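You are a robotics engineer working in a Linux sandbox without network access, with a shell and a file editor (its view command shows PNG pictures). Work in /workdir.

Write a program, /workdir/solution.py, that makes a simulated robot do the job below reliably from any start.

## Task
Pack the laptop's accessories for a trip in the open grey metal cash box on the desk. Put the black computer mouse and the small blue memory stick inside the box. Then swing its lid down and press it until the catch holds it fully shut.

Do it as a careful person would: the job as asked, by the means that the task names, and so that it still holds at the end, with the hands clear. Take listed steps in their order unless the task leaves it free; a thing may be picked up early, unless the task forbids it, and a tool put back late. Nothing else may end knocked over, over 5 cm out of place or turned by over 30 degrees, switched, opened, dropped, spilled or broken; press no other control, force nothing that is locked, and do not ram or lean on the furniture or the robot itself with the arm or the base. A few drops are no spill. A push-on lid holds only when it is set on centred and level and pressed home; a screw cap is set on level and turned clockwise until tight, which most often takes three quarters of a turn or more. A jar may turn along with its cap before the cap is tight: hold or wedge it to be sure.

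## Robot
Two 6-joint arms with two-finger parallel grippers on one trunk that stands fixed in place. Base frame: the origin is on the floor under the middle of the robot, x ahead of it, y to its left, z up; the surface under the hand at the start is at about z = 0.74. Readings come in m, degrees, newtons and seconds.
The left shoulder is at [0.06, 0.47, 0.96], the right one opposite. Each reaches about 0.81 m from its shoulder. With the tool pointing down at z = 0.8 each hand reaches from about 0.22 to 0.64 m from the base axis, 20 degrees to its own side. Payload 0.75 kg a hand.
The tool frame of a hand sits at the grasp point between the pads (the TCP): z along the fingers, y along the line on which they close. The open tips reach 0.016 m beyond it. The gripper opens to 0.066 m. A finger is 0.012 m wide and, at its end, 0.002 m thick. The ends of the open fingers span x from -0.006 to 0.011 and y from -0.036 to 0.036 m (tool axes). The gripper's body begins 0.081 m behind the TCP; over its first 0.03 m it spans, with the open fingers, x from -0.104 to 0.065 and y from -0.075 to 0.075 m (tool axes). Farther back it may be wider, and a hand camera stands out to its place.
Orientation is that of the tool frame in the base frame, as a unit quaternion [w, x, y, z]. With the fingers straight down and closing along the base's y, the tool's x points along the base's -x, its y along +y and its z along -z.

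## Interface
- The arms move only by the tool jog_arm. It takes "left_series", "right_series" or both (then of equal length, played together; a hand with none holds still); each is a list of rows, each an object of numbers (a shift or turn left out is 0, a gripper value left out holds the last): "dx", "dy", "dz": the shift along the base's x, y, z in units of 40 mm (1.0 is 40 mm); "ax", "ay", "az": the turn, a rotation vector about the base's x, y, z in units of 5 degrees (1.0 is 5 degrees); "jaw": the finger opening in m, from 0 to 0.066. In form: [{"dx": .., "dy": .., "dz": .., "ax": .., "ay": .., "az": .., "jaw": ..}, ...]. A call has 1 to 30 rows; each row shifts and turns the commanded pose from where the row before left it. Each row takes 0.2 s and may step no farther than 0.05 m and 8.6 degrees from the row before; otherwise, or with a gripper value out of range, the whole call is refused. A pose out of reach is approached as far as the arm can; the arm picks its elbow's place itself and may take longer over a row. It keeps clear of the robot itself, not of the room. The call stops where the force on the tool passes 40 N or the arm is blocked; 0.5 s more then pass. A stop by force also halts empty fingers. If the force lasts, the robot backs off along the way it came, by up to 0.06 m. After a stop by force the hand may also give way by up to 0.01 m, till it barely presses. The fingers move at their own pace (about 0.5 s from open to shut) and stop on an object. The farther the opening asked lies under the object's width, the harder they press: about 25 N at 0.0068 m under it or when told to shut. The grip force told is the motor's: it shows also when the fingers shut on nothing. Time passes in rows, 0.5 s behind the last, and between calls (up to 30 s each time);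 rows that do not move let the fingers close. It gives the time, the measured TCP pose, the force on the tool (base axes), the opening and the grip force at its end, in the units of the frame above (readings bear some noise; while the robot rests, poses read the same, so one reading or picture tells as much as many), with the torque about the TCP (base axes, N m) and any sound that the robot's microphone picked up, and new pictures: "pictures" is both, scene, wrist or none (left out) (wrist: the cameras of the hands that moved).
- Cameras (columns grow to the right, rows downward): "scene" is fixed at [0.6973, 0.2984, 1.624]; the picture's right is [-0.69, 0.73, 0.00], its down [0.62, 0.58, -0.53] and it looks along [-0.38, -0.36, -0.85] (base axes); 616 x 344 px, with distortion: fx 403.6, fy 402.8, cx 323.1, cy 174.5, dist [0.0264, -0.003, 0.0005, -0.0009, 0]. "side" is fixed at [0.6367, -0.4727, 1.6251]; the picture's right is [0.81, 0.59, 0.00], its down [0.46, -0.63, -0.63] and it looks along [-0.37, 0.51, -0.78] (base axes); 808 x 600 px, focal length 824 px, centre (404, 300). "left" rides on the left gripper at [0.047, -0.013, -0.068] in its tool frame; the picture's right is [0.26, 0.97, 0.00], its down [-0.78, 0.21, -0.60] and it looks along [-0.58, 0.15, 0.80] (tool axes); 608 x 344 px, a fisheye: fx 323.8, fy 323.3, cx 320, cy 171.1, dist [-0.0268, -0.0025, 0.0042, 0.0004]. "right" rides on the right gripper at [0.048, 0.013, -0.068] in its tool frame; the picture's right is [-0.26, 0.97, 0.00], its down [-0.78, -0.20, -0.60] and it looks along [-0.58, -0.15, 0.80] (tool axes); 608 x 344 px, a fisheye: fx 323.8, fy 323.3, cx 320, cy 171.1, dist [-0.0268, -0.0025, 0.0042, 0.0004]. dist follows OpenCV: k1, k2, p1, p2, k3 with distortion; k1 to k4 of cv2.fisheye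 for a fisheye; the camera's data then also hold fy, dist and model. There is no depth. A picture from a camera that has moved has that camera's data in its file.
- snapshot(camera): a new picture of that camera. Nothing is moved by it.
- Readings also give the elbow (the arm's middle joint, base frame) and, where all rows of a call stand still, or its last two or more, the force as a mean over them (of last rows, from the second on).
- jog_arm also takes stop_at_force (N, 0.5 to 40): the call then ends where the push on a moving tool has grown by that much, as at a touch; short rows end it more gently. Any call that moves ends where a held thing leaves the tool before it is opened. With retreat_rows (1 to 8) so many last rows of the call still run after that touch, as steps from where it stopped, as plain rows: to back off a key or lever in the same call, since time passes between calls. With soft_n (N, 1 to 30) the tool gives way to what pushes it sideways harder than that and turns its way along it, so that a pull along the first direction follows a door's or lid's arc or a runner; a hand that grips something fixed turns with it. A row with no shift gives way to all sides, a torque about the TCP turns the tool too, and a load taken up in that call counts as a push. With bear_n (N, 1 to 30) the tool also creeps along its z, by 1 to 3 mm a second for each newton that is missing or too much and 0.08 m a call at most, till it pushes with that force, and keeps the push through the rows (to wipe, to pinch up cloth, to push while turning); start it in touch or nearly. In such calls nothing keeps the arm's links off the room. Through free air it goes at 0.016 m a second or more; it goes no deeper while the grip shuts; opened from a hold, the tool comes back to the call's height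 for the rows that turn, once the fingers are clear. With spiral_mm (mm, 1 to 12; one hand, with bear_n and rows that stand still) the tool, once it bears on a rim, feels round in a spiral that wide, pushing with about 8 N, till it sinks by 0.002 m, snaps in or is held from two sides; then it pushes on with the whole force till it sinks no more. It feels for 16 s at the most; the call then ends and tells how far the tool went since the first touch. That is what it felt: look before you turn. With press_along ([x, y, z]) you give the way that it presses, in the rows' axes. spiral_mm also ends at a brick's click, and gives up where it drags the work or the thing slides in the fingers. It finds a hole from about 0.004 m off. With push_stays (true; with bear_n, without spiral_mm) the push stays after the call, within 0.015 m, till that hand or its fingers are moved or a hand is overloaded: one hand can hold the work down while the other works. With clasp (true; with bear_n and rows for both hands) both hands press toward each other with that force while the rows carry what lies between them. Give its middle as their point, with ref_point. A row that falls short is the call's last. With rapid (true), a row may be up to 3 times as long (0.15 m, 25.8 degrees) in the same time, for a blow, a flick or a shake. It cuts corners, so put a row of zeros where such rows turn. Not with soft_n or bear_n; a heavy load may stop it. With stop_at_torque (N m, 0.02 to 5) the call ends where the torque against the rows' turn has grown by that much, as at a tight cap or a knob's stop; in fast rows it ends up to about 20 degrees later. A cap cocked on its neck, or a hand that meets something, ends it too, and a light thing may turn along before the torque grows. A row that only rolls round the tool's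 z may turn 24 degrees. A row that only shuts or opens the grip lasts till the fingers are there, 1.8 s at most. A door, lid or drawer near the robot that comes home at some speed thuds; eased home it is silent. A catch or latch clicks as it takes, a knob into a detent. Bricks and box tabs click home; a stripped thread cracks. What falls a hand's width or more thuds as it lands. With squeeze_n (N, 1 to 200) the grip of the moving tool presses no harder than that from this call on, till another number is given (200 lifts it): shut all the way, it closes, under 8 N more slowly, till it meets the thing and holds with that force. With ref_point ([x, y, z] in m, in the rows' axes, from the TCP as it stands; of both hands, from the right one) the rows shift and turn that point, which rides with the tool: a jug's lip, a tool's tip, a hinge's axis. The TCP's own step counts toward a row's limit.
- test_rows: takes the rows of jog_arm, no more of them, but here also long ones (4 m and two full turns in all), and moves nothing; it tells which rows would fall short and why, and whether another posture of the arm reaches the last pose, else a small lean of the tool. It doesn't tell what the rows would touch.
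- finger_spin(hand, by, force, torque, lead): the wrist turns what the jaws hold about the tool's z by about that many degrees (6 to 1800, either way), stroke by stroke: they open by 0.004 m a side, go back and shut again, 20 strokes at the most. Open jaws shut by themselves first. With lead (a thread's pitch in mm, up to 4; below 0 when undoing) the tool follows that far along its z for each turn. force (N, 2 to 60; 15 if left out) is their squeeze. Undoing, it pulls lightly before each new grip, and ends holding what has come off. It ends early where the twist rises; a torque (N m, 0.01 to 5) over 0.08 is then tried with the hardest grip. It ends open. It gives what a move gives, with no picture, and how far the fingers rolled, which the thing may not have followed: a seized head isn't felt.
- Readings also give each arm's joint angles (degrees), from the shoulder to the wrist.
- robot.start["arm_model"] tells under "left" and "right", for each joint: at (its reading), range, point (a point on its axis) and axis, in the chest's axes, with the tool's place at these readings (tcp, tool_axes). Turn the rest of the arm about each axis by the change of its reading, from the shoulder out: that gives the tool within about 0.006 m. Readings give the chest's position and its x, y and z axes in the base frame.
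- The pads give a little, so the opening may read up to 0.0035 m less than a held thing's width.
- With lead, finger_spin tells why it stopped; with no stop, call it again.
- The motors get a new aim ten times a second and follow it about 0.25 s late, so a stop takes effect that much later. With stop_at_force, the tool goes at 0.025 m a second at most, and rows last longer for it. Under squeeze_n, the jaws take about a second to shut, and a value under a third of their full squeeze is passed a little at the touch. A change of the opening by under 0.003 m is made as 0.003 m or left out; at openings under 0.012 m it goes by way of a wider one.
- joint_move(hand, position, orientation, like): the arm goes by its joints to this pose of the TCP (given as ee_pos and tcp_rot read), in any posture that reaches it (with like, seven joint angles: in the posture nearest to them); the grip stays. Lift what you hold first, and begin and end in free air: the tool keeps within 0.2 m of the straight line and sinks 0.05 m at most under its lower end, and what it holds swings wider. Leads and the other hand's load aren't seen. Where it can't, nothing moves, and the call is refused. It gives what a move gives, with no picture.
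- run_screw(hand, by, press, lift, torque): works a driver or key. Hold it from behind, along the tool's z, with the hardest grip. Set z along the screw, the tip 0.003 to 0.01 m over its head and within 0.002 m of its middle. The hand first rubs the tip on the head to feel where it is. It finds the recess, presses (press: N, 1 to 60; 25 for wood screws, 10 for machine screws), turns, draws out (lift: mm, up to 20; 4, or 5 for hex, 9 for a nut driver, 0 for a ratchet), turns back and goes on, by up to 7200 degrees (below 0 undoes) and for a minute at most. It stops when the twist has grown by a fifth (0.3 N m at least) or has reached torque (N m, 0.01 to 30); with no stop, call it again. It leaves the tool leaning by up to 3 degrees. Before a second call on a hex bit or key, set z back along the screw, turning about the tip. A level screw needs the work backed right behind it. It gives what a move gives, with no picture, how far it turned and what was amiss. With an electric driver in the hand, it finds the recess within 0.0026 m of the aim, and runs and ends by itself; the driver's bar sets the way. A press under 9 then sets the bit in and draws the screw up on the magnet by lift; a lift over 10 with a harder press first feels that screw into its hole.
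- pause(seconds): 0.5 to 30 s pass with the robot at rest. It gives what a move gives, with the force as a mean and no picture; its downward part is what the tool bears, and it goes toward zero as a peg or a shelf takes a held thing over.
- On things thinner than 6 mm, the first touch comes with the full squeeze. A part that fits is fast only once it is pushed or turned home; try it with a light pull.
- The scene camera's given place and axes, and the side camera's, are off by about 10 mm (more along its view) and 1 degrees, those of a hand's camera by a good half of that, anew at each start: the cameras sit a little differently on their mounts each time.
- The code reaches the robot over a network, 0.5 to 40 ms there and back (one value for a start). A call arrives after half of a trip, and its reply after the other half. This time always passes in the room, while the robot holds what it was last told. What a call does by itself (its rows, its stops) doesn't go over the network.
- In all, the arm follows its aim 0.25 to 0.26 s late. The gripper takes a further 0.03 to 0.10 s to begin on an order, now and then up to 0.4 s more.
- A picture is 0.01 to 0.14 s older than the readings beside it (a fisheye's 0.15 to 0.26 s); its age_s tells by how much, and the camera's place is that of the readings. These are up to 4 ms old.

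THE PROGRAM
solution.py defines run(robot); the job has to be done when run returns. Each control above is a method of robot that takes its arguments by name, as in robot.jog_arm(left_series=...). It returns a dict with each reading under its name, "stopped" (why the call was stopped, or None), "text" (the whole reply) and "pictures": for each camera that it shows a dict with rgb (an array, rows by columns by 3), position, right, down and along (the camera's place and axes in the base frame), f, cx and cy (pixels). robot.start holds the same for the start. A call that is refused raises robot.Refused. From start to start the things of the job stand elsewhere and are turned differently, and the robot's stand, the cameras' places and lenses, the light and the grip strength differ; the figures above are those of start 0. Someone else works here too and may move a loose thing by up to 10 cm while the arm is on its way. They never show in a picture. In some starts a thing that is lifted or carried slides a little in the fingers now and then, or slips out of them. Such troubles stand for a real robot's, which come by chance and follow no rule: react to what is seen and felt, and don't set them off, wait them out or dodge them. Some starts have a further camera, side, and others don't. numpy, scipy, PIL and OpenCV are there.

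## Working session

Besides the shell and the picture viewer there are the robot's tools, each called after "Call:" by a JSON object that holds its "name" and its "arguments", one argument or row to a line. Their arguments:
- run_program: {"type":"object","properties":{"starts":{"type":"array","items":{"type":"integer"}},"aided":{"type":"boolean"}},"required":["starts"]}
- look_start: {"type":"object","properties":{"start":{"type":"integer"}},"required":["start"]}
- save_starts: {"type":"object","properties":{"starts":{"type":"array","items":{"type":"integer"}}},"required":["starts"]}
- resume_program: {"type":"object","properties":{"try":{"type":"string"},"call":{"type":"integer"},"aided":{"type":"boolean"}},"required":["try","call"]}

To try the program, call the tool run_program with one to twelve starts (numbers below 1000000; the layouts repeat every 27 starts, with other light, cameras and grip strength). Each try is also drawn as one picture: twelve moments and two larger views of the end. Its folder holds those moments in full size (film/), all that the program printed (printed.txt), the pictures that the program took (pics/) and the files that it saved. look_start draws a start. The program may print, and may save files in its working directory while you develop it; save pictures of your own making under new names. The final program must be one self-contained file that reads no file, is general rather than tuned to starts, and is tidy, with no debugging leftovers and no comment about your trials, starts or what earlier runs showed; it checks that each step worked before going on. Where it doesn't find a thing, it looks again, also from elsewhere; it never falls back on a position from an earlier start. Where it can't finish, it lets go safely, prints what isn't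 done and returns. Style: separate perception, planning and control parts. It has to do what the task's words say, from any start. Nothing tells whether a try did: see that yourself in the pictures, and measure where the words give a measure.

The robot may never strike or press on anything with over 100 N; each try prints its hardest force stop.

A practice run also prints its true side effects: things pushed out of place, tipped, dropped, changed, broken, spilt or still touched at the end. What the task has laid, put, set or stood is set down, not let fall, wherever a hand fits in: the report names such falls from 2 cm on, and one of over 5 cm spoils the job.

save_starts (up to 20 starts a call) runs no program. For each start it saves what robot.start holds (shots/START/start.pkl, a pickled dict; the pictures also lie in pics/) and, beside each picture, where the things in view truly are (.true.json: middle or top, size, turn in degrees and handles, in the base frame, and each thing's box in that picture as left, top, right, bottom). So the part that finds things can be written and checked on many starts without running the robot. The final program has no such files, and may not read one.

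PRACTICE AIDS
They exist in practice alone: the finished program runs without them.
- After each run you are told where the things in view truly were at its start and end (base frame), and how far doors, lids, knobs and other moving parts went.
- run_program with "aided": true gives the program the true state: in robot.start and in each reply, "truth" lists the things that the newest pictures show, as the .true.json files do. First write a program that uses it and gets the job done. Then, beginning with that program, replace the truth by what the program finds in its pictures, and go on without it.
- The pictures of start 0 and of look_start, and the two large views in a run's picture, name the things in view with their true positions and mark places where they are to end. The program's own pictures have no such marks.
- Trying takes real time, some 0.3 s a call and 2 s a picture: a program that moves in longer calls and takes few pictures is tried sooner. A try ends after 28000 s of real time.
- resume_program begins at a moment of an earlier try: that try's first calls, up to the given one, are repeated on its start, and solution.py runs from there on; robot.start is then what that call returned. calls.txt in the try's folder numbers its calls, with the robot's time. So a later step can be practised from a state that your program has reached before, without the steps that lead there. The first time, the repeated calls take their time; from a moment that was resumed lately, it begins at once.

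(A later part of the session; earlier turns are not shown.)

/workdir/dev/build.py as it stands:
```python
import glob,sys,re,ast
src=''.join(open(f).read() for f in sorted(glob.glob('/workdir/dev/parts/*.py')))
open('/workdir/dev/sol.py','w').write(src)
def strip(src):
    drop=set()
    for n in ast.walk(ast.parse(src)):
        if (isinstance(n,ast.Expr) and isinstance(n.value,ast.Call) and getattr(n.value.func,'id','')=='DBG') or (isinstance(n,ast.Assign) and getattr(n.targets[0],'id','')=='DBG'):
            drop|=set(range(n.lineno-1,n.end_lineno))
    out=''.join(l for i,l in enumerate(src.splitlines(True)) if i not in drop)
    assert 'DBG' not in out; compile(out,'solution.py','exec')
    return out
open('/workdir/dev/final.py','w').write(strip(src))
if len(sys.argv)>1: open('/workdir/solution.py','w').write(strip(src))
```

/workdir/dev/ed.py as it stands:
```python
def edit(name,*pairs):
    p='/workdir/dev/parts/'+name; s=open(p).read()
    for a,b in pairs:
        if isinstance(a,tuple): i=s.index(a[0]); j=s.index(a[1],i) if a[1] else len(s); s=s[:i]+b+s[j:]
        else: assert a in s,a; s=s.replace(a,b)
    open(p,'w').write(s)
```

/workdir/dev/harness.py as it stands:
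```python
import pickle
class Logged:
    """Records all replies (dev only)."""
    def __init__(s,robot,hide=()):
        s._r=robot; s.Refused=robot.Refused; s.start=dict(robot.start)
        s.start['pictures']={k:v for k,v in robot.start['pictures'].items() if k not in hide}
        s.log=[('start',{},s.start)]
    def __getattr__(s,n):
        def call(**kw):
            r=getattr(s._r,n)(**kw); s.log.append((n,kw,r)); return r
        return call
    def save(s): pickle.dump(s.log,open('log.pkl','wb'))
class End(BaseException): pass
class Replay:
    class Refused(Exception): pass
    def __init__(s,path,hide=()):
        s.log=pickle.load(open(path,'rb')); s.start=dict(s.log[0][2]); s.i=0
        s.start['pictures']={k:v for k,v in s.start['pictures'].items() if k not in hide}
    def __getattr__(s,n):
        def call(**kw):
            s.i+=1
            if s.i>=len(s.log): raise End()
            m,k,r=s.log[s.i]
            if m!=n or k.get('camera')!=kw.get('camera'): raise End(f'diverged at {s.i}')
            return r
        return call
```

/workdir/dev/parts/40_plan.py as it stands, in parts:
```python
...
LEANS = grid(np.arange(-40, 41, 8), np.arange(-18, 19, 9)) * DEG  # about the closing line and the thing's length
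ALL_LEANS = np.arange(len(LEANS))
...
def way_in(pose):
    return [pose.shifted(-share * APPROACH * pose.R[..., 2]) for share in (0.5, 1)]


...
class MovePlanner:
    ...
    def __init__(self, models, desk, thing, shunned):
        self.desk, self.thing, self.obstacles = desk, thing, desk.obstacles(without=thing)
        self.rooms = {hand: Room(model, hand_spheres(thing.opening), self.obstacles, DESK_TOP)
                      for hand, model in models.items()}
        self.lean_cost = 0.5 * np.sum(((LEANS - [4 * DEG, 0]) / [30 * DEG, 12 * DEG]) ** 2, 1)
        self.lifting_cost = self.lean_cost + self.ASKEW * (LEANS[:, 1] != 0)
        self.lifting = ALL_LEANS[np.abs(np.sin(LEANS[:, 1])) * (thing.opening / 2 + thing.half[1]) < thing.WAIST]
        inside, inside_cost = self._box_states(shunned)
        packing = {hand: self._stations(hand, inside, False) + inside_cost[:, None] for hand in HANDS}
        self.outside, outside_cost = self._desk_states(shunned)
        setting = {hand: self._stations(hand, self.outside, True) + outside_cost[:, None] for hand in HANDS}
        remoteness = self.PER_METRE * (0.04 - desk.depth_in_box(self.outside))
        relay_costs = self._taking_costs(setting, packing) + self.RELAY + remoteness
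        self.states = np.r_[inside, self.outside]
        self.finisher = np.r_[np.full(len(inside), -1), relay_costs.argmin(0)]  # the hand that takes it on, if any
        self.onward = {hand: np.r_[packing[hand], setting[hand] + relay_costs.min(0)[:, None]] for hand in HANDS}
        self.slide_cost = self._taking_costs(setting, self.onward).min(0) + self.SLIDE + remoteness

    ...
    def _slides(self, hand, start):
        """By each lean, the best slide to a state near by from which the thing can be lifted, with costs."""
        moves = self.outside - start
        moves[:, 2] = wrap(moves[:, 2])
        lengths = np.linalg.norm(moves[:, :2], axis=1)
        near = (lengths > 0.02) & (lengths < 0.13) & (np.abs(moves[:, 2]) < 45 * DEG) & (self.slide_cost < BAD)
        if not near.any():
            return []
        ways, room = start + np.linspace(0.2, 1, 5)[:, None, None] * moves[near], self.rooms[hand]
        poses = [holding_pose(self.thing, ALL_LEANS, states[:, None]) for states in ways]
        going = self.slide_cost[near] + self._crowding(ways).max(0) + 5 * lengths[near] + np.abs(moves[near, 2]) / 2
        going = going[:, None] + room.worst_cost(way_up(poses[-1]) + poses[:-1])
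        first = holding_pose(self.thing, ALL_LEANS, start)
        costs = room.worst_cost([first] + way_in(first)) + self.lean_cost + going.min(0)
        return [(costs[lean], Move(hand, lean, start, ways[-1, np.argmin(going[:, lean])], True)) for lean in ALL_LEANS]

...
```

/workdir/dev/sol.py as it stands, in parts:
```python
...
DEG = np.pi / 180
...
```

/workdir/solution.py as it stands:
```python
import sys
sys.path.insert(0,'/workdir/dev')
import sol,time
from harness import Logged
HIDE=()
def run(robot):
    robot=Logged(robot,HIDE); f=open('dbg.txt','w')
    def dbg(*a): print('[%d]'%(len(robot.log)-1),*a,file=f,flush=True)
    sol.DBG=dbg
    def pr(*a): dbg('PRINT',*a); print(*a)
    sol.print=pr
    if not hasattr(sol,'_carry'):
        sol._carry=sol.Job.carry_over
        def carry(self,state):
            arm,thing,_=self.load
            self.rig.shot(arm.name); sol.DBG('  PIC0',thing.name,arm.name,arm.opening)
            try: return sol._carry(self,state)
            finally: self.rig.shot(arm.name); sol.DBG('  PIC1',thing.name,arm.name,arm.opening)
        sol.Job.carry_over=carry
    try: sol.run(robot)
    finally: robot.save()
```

View /workdir/pics/log.png

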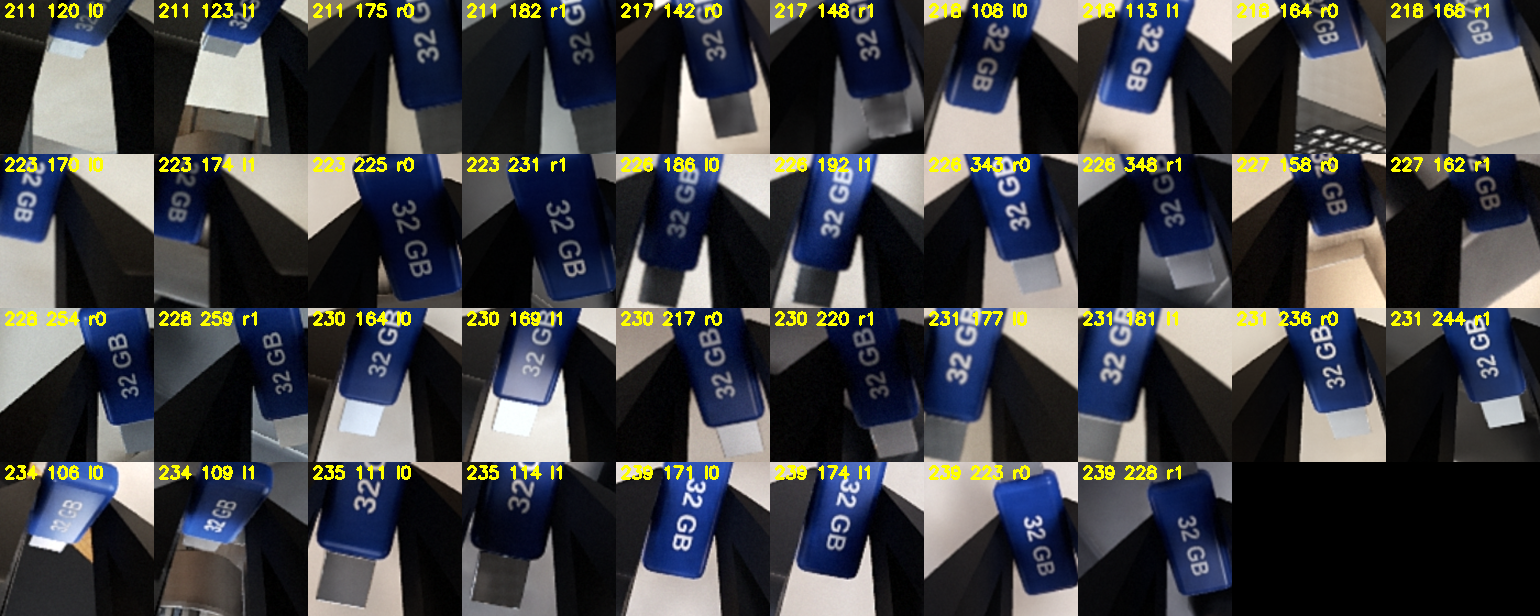

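```bash
cd /workdir/dev && cat > /tmp/e6.py <<'EOF'
from ed import edit
edit('40_plan.py',
(("        self.lean_cost = 0.5","        inside, inside_cost"),
"""        lean_cost = 0.5 * np.sum(((LEANS - [4 * DEG, 0]) / [30 * DEG, 12 * DEG]) ** 2, 1)
        upper_tip = np.abs(np.sin(LEANS[:, 1])) * (thing.opening / 2 + thing.half[1])  # its height in the grip
        self.lifting = ALL_LEANS[upper_tip < thing.WAIST]
        self.lifting_cost = lean_cost + self.ASKEW * (upper_tip > 0)
        self.sliding_cost = lean_cost + 3 * (upper_tip / (2 * thing.half[2])) ** 4
"""),
("way_in(first)) + self.lean_cost + going","way_in(first)) + self.sliding_cost + going"))
EOF
PYTHONPATH=. python /tmp/e6.py; grep -n "lean_cost" parts/40_plan.py; cd /workdir; python dev/build.py; cd dev; export OMP_NUM_THREADS=1 OPENBLAS_NUM_THREADS=1; (python t7.py $(seq 0 13) > /tmp/t7a.txt 2>&1 &  python t7.py $(seq 14 26) > /tmp/t7b.txt 2>&1; wait); cat /tmp/t7a.txt /tmp/t7b.txt | grep "SLIDE\|NONE\|,9)\|,-9)\|Error"; cat t12.py | head -30; (python t12.py 1 40 > /tmp/t12a.txt 2>&1 & python t12.py 2 40 > /tmp/t12b.txt 2>&1; wait); cat /tmp/t12a.txt /tmp/t12b.txt | wc -l;  cat /tmp/t12a.txt /tmp/t12b.txt | grep -i "none\|error"
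```

```text
159:        lean_cost = 0.5 * np.sum(((LEANS - [4 * DEG, 0]) / [30 * DEG, 12 * DEG]) ** 2, 1)
162:        self.lifting_cost = lean_cost + self.ASKEW * (upper_tip > 0)
163:        self.sliding_cost = lean_cost + 3 * (upper_tip / (2 * thing.half[2])) ** 4
313:    R, lean_cost = pushing_orientations()
321:        cost += lean_cost + place_cost[:, None]
6  | mouse SLIDE l(24,9) [-58. -35.   3.] l(16,0) 0.1/0.7 h0.7 | stick r(-16,0) 0.7/0.1 h0.8 | r 24 sl10 | r 0 sl18 4s
8  | mouse l(24,0) 3.0/1.8 h0.7 | stick l(-8,0) 0.5/0.1 h0.2 r(-32,9) 1.6/0.3 h2.1 | r 24 sl19 | r 0 sl14 12s
10  | mouse SLIDE l(-16,18) [-31.   9. -33.] l(24,0) 1.7/1.8 h1.3 | stick r(16,9) 1.1/0.1 h1.2 | l 36 sl8 | r 0 sl33 4s
11  | mouse l(24,0) 0.1/0.3 h0.7 | stick SLIDE l(16,-9) [  57. -110.   23.] r(8,0) 0.3/0.1 h0.8 | r 24 sl9 | r 0 sl32 6s
12  | mouse l(0,0) 0.0/0.0 h0.0 r(16,0) 0.4/0.2 h0.7 | stick SLIDE l(8,9) [ 33. -30.  10.] r(8,0) 0.1/0.1 h0.8 | r 24 sl10 | r 0 sl16 8s
17  | mouse l(0,0) 0.0/0.1 h0.1 r(-16,0) 0.2/0.2 h0.7 | stick r(0,-9) 2.8/0.1 h1.2 | r 24 sl7 | r 12 sl14 6s
21  | mouse l(-8,0) 0.0/0.0 h0.0 r(-8,0) 0.1/0.1 h0.7 | stick r(0,-9) 0.2/0.1 h0.8 | r 24 sl26 | r 0 sl27 7s
22  | mouse SLIDE l(-8,-9) [-14. -21. -18.] l(-8,0) 1.2/2.2 h1.7 | stick l(24,0) 0.5/2.4 h0.2 r(32,0) 2.1/0.7 h0.7 | l 24 sl10 | r 0 sl33 7s
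from t7 import *
import sol
rng=np.random.default_rng(int(sys.argv[1]))
cost=[]
sol.DBG=lambda *a: cost.append(a[1]) if a[0]=='  options' else None
for k in range(int(sys.argv[2])):
    s=rng.integers(27); d=tdesk(s); which=(MOUSE,STICK)[int(rng.random()<0.3)]
    for _ in range(100):
        a=rng.uniform(0,2*np.pi); r=rng.uniform(.05,.1)
        st=d.things[which]+[r*np.cos(a),r*np.sin(a),0,0]
        c=placed(which.spheres[:,:3],st[:3])
        gap=d.obstacles(without=which).distance(c).min()-which.half[1]
        if gap>0.008 and d.depth_in_box(st)<0 and st[0]>0.22: break
    d.things[which]=st; d.stood_on.append(st[:2]); line=''; t0=time.time()
    for th in(MOUSE,STICK,MOUSE):
        if d.is_packed(th) or (which is MOUSE and th is STICK and d.is_packed(MOUSE)): continue
        line+=' | '+th.name[-5:]; tried=[]
        for k in range(5):
            P=MovePlanner(M,d,th,[]); g=P.best_move(tried)
            if not g: line+=' NONE'; break
            tried.append(g)
            line+=' %s%s(%d,%d) %.1f'%('SLIDE ' if g.slides else '',g.hand[0],*np.round(LEANS[g.lean]/DEG),cost[-1])
            d.things[th]=g.end
            if d.is_packed(th): break
    print(s,which.name[-5:],st[:3].round(3),'gap %.0f'%(gap*1e3),line,'%.0fs'%(time.time()-t0),flush=True)
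80
10 mouse [ 0.412 -0.012  2.67 ] gap 14  | mouse NONE | stick l(24,0) 4.3 | mouse NONE 4s
```

```bash
cd /workdir && python dev/build.py final && wc solution.py && grep -n "DBG\|open(\|pickle\|start [0-9]\|trial\|TODO" solution.py; python -m pyflakes solution.py 2>/dev/null; awk 'length>120' solution.py | wc -l; sed -n 1,450p solution.py
```

```text
 1967 11297 97456 solution.py
529:        trials = [self._fit(change, points, tangents, outward)
531:        self.support, self.change = max(trials, key=lambda trial: trial[0])
693:def register(shape, view, spot, spot_spread, trials=2500, kept=5):
697:    spots = spot + rng.normal(size=(trials, 3)) * spot_spread
698:    changes = rng.normal(size=(trials, 6)) * view.spread
737:    def trial(spot):
742:    trials = [trial(spot) for spot in likely_spots(shape, views, zone, 4)]
743:    trials.append(trial(max(trials, key=lambda pair: pair[0])[1] + [0, 0, np.pi]))
744:    merit, spot = max(trials, key=lambda pair: pair[0])
0
"""Pack the mouse and the memory stick into the cash box and shut its lid.

Parts: geometry (cameras, arm model), perception (fitting shapes to pictures),
planning (grasps, places, paths), control (moving the arms) and the job itself.
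Lengths are in metres and angles in radians unless a name says otherwise.
"""
import copy
from collections import namedtuple

import cv2
import numpy as np
from scipy import ndimage
from scipy.spatial import ConvexHull
from scipy.spatial.transform import Rotation

DESK_Z = 0.74
HANDS = ("left", "right")
UP = np.array([0.0, 0.0, 1.0])
DEG = np.pi / 180


# =============================================================================
# Geometry
# =============================================================================

def turn(vector):
    """Rotation matrix (or matrices) of a rotation vector."""
    vector = np.asarray(vector, float)
    return Rotation.from_rotvec(vector.reshape(-1, 3)).as_matrix().reshape(vector.shape + (3,))


def turn_about(axis, angle):
    """Rotation matrix (or matrices) about coordinate axis 0, 1 or 2."""
    i, j = (axis + 1) % 3, (axis + 2) % 3
    R = np.zeros(np.shape(angle) + (3, 3))
    R[..., axis, axis] = 1
    R[..., i, i] = R[..., j, j] = np.cos(angle)
    R[..., j, i] = np.sin(angle)
    R[..., i, j] = -R[..., j, i]
    return R


def turn_vector(matrix):
    return Rotation.from_matrix(matrix).as_rotvec()


def unit(vectors):
    return vectors / (np.linalg.norm(vectors, axis=-1, keepdims=True) + 1e-12)


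def wrap(angle, period=2 * np.pi):
    return (angle + period / 2) % period - period / 2


def grid(*axes):
    """All combinations of the axes' values, one to a row."""
    return np.stack(np.meshgrid(*axes, indexing="ij"), -1).reshape(-1, len(axes))


def placed(points, spot):
    """Points of a thing's own frame in the base frame; spot is (x, y, yaw) on the desk."""
    spot = np.asarray(spot, float)
    origin = np.concatenate([spot[..., :2], np.full(spot.shape[:-1] + (1,), DESK_Z)], -1)
    return points @ np.swapaxes(turn_about(2, spot[..., 2]), -1, -2) + origin[..., None, :]


def unplaced(points, spot):
    """Points of the base frame in the frame of a thing that stands at spot."""
    return (points - [spot[0], spot[1], DESK_Z]) @ turn_about(2, spot[2])


class Pose(namedtuple("Pose", "p R")):
    """Place and orientation of a tool; p and R may hold many poses along their first axes."""

    def shifted(self, shift):
        return Pose(self.p + shift, self.R)

    def pick(self, index):
        return Pose(self.p[index], self.R[index])

    def carry(self, points):
        return points @ np.swapaxes(self.R, -1, -2) + self.p[..., None, :]


class Blocks(namedtuple("Blocks", "centres axes halves roundings")):
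    """Rounded rectangular solids."""

    @classmethod
    def spanning(cls, point, *ranges, rounding=0.0015):
        """The block that point(a, b, c) sweeps over three ranges."""
        ranges = np.array(ranges, float)
        middle = ranges.mean(1)
        axes = np.column_stack([point(*(middle + step)) - point(*middle) for step in np.eye(3)])
        return cls(point(*middle)[None], axes[None], np.ptp(ranges, axis=1)[None] / 2, np.array([rounding]))

    @classmethod
    def joined(cls, parts):
        return cls(*map(np.concatenate, zip(*parts)))

    def at(self, spot):
        return Blocks(placed(self.centres, spot), turn_about(2, spot[2]) @ self.axes, self.halves, self.roundings)

    def distance(self, points):
        """From each point to the nearest block; below zero inside."""
        flat = points.reshape(-1, 3).T.astype(np.float32)
        nearest = np.ones(flat.shape[1], np.float32)
        for centre, axes, half, rounding in zip(*(np.float32(part) for part in self)):
            beyond = np.abs(axes.T @ flat - (centre @ axes)[:, None]) - half[:, None]
            outside = np.sqrt(np.sum(np.maximum(beyond, 0) ** 2, 0))
            nearest = np.minimum(nearest, outside + np.minimum(beyond.max(0), 0) - rounding)
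        return nearest.reshape(points.shape[:-1])

    def hide(self, points, eyes):
        """Whether a block lies between each point and its eye."""
        start = np.einsum("...ki,kij->...kj", points[..., None, :] - self.centres, self.axes)
        way = np.einsum("...i,kij->...kj", eyes - points, self.axes) + 1e-12
        reach = (self.halves + self.roundings[:, None] / 2) / np.abs(way)
        enter, leave = np.max(-start / way - reach, -1), np.min(-start / way + reach, -1)
        return np.any((enter < leave) & (leave > 0) & (enter < 1), -1)


class Camera:
    """A lens at a place; the columns of axes are its right, down and viewing directions.

    Its errors are reckoned as a turn about its pivot and a shift.
    """

    def __init__(self, data):
        self.position = self.pivot = np.array(data["position"], float)
        u, _, vt = np.linalg.svd(np.column_stack([data["right"], data["down"], data["along"]]))
        self.axes = u @ vt
        self.focal = np.array([data["f"], data.get("fy", data["f"])])
        self.centre = np.array([data["cx"], data["cy"]])
        self.fisheye = data.get("model") == "fisheye"
        self.dist = np.zeros(5)
        if data.get("dist") is not None:
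            self.dist[:len(data["dist"])] = data["dist"]
        self.size = np.array(data["rgb"].shape[1::-1])

    def at(self, position, axes, pivot):
        other = copy.copy(self)
        other.position, other.axes, other.pivot = position, axes, pivot
        return other

    def nudged(self, change):
        """The camera turned by change[:3] and shifted by change[3:]; change may hold many."""
        R, pivot = turn(change[..., :3]), self.pivot + change[..., 3:]
        return self.at(pivot + R @ (self.position - self.pivot), R @ self.axes, pivot)

    def _bend(self, angle):
        k, t = self.dist, angle * angle
        return angle * (1 + t * (k[0] + t * (k[1] + t * (k[2] + t * k[3]))))

    def project_own(self, points):
        """Pixels of points given in the camera's own axes."""
        x, y, z = points[..., 0], points[..., 1], points[..., 2]
        if self.fisheye:
            r = np.hypot(x, y) + 1e-9
            scale = self._bend(np.minimum(np.arctan2(r, z), 1.6)) / r
            u, v = x * scale, y * scale
        else:
            k, z = self.dist, np.maximum(z, 1e-3)
            u, v = np.clip(x / z, -2, 2), np.clip(y / z, -2, 2)
            r2 = u * u + v * v
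            scale = 1 + r2 * (k[0] + r2 * (k[1] + r2 * k[4]))
            u, v = (u * scale + 2 * k[2] * u * v + k[3] * (r2 + 2 * u * u),
                    v * scale + 2 * k[3] * u * v + k[2] * (r2 + 2 * v * v))
        return np.stack([u, v], -1) * self.focal + self.centre

    def project(self, points):
        position = self.position[:, None] if self.position.ndim > 1 else self.position
        return self.project_own((points - position) @ self.axes)

    def rays(self, pixels):
        """Unit directions, in the base frame, in which the pixels look."""
        flat = (np.asarray(pixels, float) - self.centre) / self.focal
        guess = flat
        for _ in range(6):
            if self.fisheye:
                angle = np.linalg.norm(guess, axis=-1, keepdims=True) + 1e-9
                own = np.concatenate([guess * np.sin(angle) / angle, np.cos(angle)], -1)
            else:
                own = np.concatenate([guess, np.ones_like(guess[..., :1])], -1)
            guess = guess + flat - (self.project_own(own) - self.centre) / self.focal
        return unit(own) @ self.axes.T

    def on_level(self, pixels, z):
        """Where the pixels' rays meet the level z (far off if they never do)."""
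        rays = self.rays(pixels)
        return self.position + rays * ((z - self.position[2]) / np.minimum(rays[..., 2:], -1e-3))

    def shows(self, pixels, margin=0):
        return np.all((pixels >= margin) & (pixels <= self.size - 1 - margin), axis=-1)


class ArmModel:
    """Closed-form kinematics of one arm, elbow up and wrist bent downward.

    Joints: azimuth, rise of the upper arm, rise of the forearm, forearm roll,
    wrist bend and tool roll. The hand is truly turned by tilt, a rotation vector
    in the arm's plane of work, from where its motors read it.
    """
    TOOL_AXES = np.array([[0.0, 0.0, 1.0], [0.0, 1.0, 0.0], [-1.0, 0.0, 0.0]])

    def __init__(self, model, chest):
        points = np.array(model["point"]) + chest
        shoulder, elbow, wrist = points[1], points[3], points[5]
        self.shoulder = shoulder
        self.upper = np.linalg.norm(elbow - shoulder)
        self.fore = np.linalg.norm(wrist - elbow)
        self.hand = np.linalg.norm(np.array(model["tcp"]) + chest - wrist)
        rise = np.arcsin((elbow - shoulder)[2] / self.upper)
        self.lowest_rise = rise - (model["range"][1][1] - model["at"][1]) * DEG
        self.most_bend = model["range"][5][1] * DEG
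        self.most_roll = model["range"][6][1] * DEG
        self.tilt = np.zeros(3)

    def heading(self, position):
        offset = position - self.shoulder
        return turn_about(2, np.arctan2(offset[..., 1], offset[..., 0]))

    def _tilted(self, pose, tilt):
        heading = self.heading(pose.p)
        return Pose(pose.p, heading @ turn(tilt) @ np.swapaxes(heading, -1, -2) @ pose.R)

    def as_true(self, reading):
        return self._tilted(reading, self.tilt)

    def as_read(self, pose):
        return self._tilted(pose, -self.tilt)

    def _forearm_axes(self, azimuth, rise):
        return turn_about(2, azimuth) @ turn_about(1, -rise)

    def joints(self, pose):
        """The joint angles for a pose; beyond the reach, those of the arm stretched toward it."""
        pose = self.as_read(pose)
        offset = pose.p - self.hand * pose.R[..., 2] - self.shoulder
        span = np.clip(np.linalg.norm(offset, axis=-1), 0.05, None)
        azimuth = np.arctan2(offset[..., 1], offset[..., 0])
        rise = np.arcsin(np.clip(offset[..., 2] / span, -1, 1))
        a, b = self.upper, self.fore
        upper = rise + np.arccos(np.clip((a * a + span * span - b * b) / (2 * a * span), -1, 1))
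        fore = rise - np.arccos(np.clip((b * b + span * span - a * a) / (2 * b * span), -1, 1))
        m = np.swapaxes(self._forearm_axes(azimuth, fore), -1, -2) @ pose.R @ self.TOOL_AXES.T
        return np.stack([azimuth, upper, fore, np.arctan2(m[..., 1, 0], -m[..., 2, 0]),
                         np.arccos(np.clip(m[..., 0, 0], -1, 1)),
                         np.arctan2(m[..., 0, 1], m[..., 0, 2])], -1)

    def elbow_and_wrist(self, joints):
        elbow = self.shoulder + self.upper * self._forearm_axes(joints[..., 0], joints[..., 1])[..., 0]
        return elbow, elbow + self.fore * self._forearm_axes(joints[..., 0], joints[..., 2])[..., 0]

    def pose(self, joints):
        R = (self._forearm_axes(joints[..., 0], joints[..., 2]) @ turn_about(0, joints[..., 3])
             @ turn_about(1, joints[..., 4]) @ turn_about(0, joints[..., 5]) @ self.TOOL_AXES)
        return self.as_true(Pose(self.elbow_and_wrist(joints)[1] + self.hand * R[..., 2], R))

    def slack(self, joints):
        """The angle that is left before the first joint limit or singular posture."""
        elbow_bend = joints[..., 1] - joints[..., 2]
        return np.min([joints[..., 1] - self.lowest_rise,
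                       (elbow_bend - 18 * DEG) / 2,
                       150 * DEG - elbow_bend,
                       110 * DEG - np.abs(joints[..., 3]),
                       joints[..., 4] - 12 * DEG,
                       self.most_bend - joints[..., 4],
                       (self.most_roll - np.abs(joints[..., 5])) / 3], axis=0)


# =============================================================================
# Models of the hand and of the things on the desk
# =============================================================================

TIP = np.array([0.0025, 0.0, 0.016])  # the point between the fingertips, in the tool frame
FULL_OPEN = 0.066
# Spheres (x, y, z, radius) in the tool frame; a finger's y counts from its inner face.
FINGER = np.array([[0.0027, 0.001, 0.012, 0.004], [0.001, 0.005, 0.000, 0.008], [0.0, 0.009, -0.016, 0.012],
                   [-0.002, 0.014, -0.036, 0.018], [-0.003, 0.016, -0.062, 0.023]])
PALM = np.array([[x, y, -0.100, 0.021] for x in (-0.017, 0.017) for y in (-0.057, -0.02, 0.02, 0.057)]
                + [[0.047, 0, -0.076, 0.026], [-0.081, 0, -0.103, 0.028], [-0.081, 0, -0.126, 0.028],
                   [-0.045, 0, -0.125, 0.025], [0, 0, -0.15, 0.042], [0, 0, -0.2, 0.04]])

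BOX_HALF_LENGTH, BOX_FRONT, BOX_BACK = 0.1237, -0.0843, 0.0812  # box frame: x along the hinge, y toward it
BOX_RIM, BOX_FLOOR = 0.053, 0.004
LID_OPEN, LID_LENGTH, LID_THICK = 105 * DEG, 0.1683, 0.0212


def hand_spheres(opening):
    """The spheres of a hand, the two fingertips first."""
    finger = FINGER + [0, opening / 2, 0, 0]
    return np.concatenate([np.stack([finger, finger * [1, -1, 1, 1]], 1).reshape(-1, 4), PALM])


def arm_spheres(model, joints, spheres):
    """Centres and radii of the given spheres of the tool frame and of the forearm."""
    elbow, wrist = model.elbow_and_wrist(joints)
    forearm = wrist[..., None, :] + np.linspace(0.17, 1, 6)[:, None] * (elbow - wrist)[..., None, :]
    return (np.concatenate([model.pose(joints).carry(spheres[:, :3]), forearm], -2),
            np.r_[spheres[:, 3], [0.038] * 6])


def upright(x, y, z):
    return np.stack(np.broadcast_arrays(x, y, z), -1)


def hinged(pivot_y, pivot_z, angle):
    """Maps (along the hinge, out from it, through the leaf) of a lid into its thing's frame."""
    return lambda along, out, through: upright(along, pivot_y - out * np.cos(angle) + through * np.sin(angle),
                                               pivot_z + out * np.sin(angle) + through * np.cos(angle))


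def box_lid(angle):
    return hinged(0.086, 0.054, angle)


def rectangle(point, half, low, high, level, trim=0.012):
    """The four sides, short of their corners, of a rectangle mapped by point(a, b, level)."""
    return ([(point(-half + trim, b, level), point(half - trim, b, level)) for b in (low, high)]
            + [(point(a, low + trim, level), point(a, high - trim, level)) for a in (-half, half)])


def tray(point, half, low, high, bottom, rim, inset=0.002):
    """The bottom and the four walls of a tray mapped by point(a, b, c), just within its edges."""
    half, low, high = half - inset, low + inset, high - inset
    bottom, rim = np.array([bottom, rim]) + np.sign(rim - bottom) * inset * np.array([1, -1])
    return ([Blocks.spanning(point, (a, a), (low, high), (bottom, rim)) for a in (-half, half)]
            + [Blocks.spanning(point, (-half, half), (b, b), (bottom, rim)) for b in (low, high)]
            + [Blocks.spanning(point, (-half, half), (low, high), (bottom, bottom))])


class Shape:
    """A thing that is known by its edges: points on them, what hides them and what must not be touched.

    search gives the steps, in place and in degrees of yaw, at which it is looked for.
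    """

    def __init__(self, name, edges, hiding, bulk, footprint, search, spacing=0.011):
        points, tangents = [], []
        for start, end in np.array(edges, float):
            count = int(np.linalg.norm(end - start) / spacing) + 1
            points.append(start + np.outer((np.arange(count) + 0.5) / count, end - start))
            tangents.append(np.tile(unit(end - start), (count, 1)))
        self.name, self.points, self.tangents = name, np.concatenate(points), np.concatenate(tangents)
        self.hiding, self.bulk = Blocks.joined(hiding), Blocks.joined(bulk)
        self.footprint = grid([-1, 1], [-1, 1], [0]) * [*footprint, 0]
        self.step, self.yaws = search[0], np.arange(0, 360, search[1]) * DEG

    def visible_edges(self, spot, eye):
        """Points and tangents, in the thing's own frame, that can be seen from the eye."""
        free = ~self.hiding.hide(self.points, unplaced(eye, spot))
        return self.points[free], self.tangents[free]


def box_shape(angle):
    """The cash box with its lid at that angle."""
    half, lid = BOX_HALF_LENGTH, box_lid(angle)
    edges = (rectangle(upright, half, BOX_FRONT, BOX_BACK, BOX_RIM)
             + rectangle(upright, half - 0.001, BOX_FRONT + 0.001, BOX_BACK - 0.001, 0.004)
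             + rectangle(lid, half - 0.0018, 0.0024, LID_LENGTH, LID_THICK))
    if angle > 0:
        edges += rectangle(lid, half, 0.0024, LID_LENGTH, -0.001)
        edges += rectangle(upright, half - 0.0053, BOX_FRONT + 0.0053, BOX_BACK - 0.0053, 0.003)
    body = tray(upright, half, BOX_FRONT, BOX_BACK, -0.001, BOX_RIM, 0.0025)
    slab = Blocks.spanning(lid, (-half, half), (0, LID_LENGTH + 0.003), (0, LID_THICK))
    handle = Blocks.spanning(lid, (-0.05, 0.05), (0.08, 0.09), (LID_THICK, 0.038))
    return Shape("cash box", edges, body + tray(lid, half, 0.0024, LID_LENGTH, LID_THICK, -0.002, 0.003),
                 body[:4] + [slab, handle], (half, BOX_BACK), (0.02, 10))


def laptop_shape():
    """The open laptop: its base, keyboard, touch pad and screen."""
    half, depth, top, screen = 0.172, 0.12, 0.016, hinged(0.121, 0.021, 113 * DEG)
    edges = (rectangle(upright, half, -depth, depth, top) + rectangle(upright, 0.15, -0.037, 0.083, top)
             + rectangle(upright, 0.05, -0.111, -0.051, top) + rectangle(screen, half, 0, 0.24, 0)[1:])
    leaf = Blocks.spanning(screen, (0.003 - half, half - 0.003), (0, 0.237), (0.002, 0.002))
    bulk = [Blocks.spanning(upright, (-half, half), (-depth, depth), (0, top), rounding=0.002),
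            Blocks.spanning(screen, (-half, half), (0, 0.24), (0, 0.006), rounding=0.008)]
    return Shape("laptop", edges, [leaf], bulk, (half, depth), (0.03, 10), spacing=0.016)


def mug_shape():
    """The mug of pens, known by its rim."""
    radius, rim = 0.043, 0.095
    around = np.linspace(0, 2 * np.pi, 25)
    ring = upright(radius * np.cos(around), radius * np.sin(around), rim)
    pens = Blocks.spanning(upright, (0, 0), (0, 0), (0.02, 0.135), rounding=0.035)
    cup = Blocks.spanning(upright, (-0.012, 0.012), (-0.012, 0.012), (0, 0.065), rounding=0.042)
    return Shape("mug", list(zip(ring, ring[1:])), [Blocks.spanning(upright, (-0.02, 0.02), (-0.02, 0.02), (0, 0.08))],
                 [pens, cup], (0.03, 0.03), (0.01, 360), spacing=0.012)


def stand_shape():
    """The phone stand: a sheet bent into a Z."""
    half, profile = 0.033, [(-0.029, 0.002), (0.048, 0.002), (-0.012, 0.085), (-0.052, 0.056)]
    edges = [(upright(-half, *corner), upright(half, *corner)) for corner in profile]
    plates = []
    for start, end in zip(profile, profile[1:]):
        edges += [(upright(side, *start), upright(side, *end)) for side in (-half, half)]
        run, rise = np.subtract(end, start)
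        plates.append(Blocks.spanning(hinged(*start, np.arctan2(rise, -run)), (0.003 - half, half - 0.003),
                                      (0.003, np.hypot(run, rise) - 0.003), (0, 0)))
    bulk = Blocks.spanning(upright, (-half, half), (-0.05, 0.05), (0, 0.086), rounding=0.005)
    return Shape("phone stand", edges, plates, [bulk], (half, 0.03), (0.015, 24))


OPEN_BOX, SHUT_BOX = box_shape(LID_OPEN), box_shape(0.0)
BYSTANDERS = (laptop_shape(), mug_shape(), stand_shape())


class Thing:
    """A small dome on a flat base that is known by its outline; its frame has x along its length.

    shade turns a colour picture into one in which the thing is dark. The fingers go round it
    at the given opening, and hold it well at its waist, where they stop at firm_grip or wider.
    Once it has fallen, it may lie rolled over about its length by one of the rolls (degrees).
    """
    WAIST = 0.005

    def __init__(self, name, half, squareness, shade, rolls, reach, opening, firm_grip):
        self.name, self.half, self.shade = name, np.array(half), shade
        self.opening, self.firm_grip = opening, firm_grip
        around, up = grid(np.arange(0, 360, 5), np.arange(0, 86, 5)).T * DEG
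        plan, profile = (np.sign(circle) * np.abs(circle) ** (2 / power) for circle, power in zip(
            (np.array([np.cos(around), np.sin(around)]), np.array([np.cos(up), np.sin(up)])), squareness))
        self.surface = upright(*(plan * profile[0]), 2 * profile[1]) * half
        rolled = [self.surface @ turn_about(0, roll * DEG) for roll in rolls]
        self.rolled = [points - [0, (points[:, 1].min() + points[:, 1].max()) / 2, points[:, 2].min()]
                       for points in rolled]
        self.bulk = Blocks.spanning(upright, (half[1] - reach, reach - half[1]), (0, 0), (0, 2 * half[2] - half[1]),
                                    rounding=half[1])
        self.spheres = np.array([[x, 0, half[2], half[1]] for x in np.linspace(-1, 1, 3) * (reach - half[1])])


MOUSE = Thing("computer mouse", (0.0525, 0.030, 0.017), (2, 2.3), lambda rgb: rgb.mean(2),
              rolls=range(105, 256, 15), reach=0.0525, opening=FULL_OPEN, firm_grip=0.058)
STICK = Thing("memory stick", (0.019, 0.009, 0.0045), (12, 10),
              lambda rgb: 120 * np.minimum((rgb[..., 0] + 12) / (rgb[..., 2] + 12), 1) ** 2,
              rolls=[90], reach=0.031, opening=0.036, firm_grip=0.007)


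# =============================================================================
# Perception: pictures, edges and the hand cameras
# =============================================================================

def sample(image, pixels, smooth=True):
    """Values of an image at pixels of any shape; zero outside the image."""
    flat = pixels.reshape(-1, 2).astype(np.float32)
    padded = np.resize(flat, (len(flat) // 1024 + 1, 1024, 2)) if len(flat) else np.zeros((1, 1, 2), np.float32)
    values = cv2.remap(image, padded, None, cv2.INTER_LINEAR if smooth else cv2.INTER_NEAREST)
```

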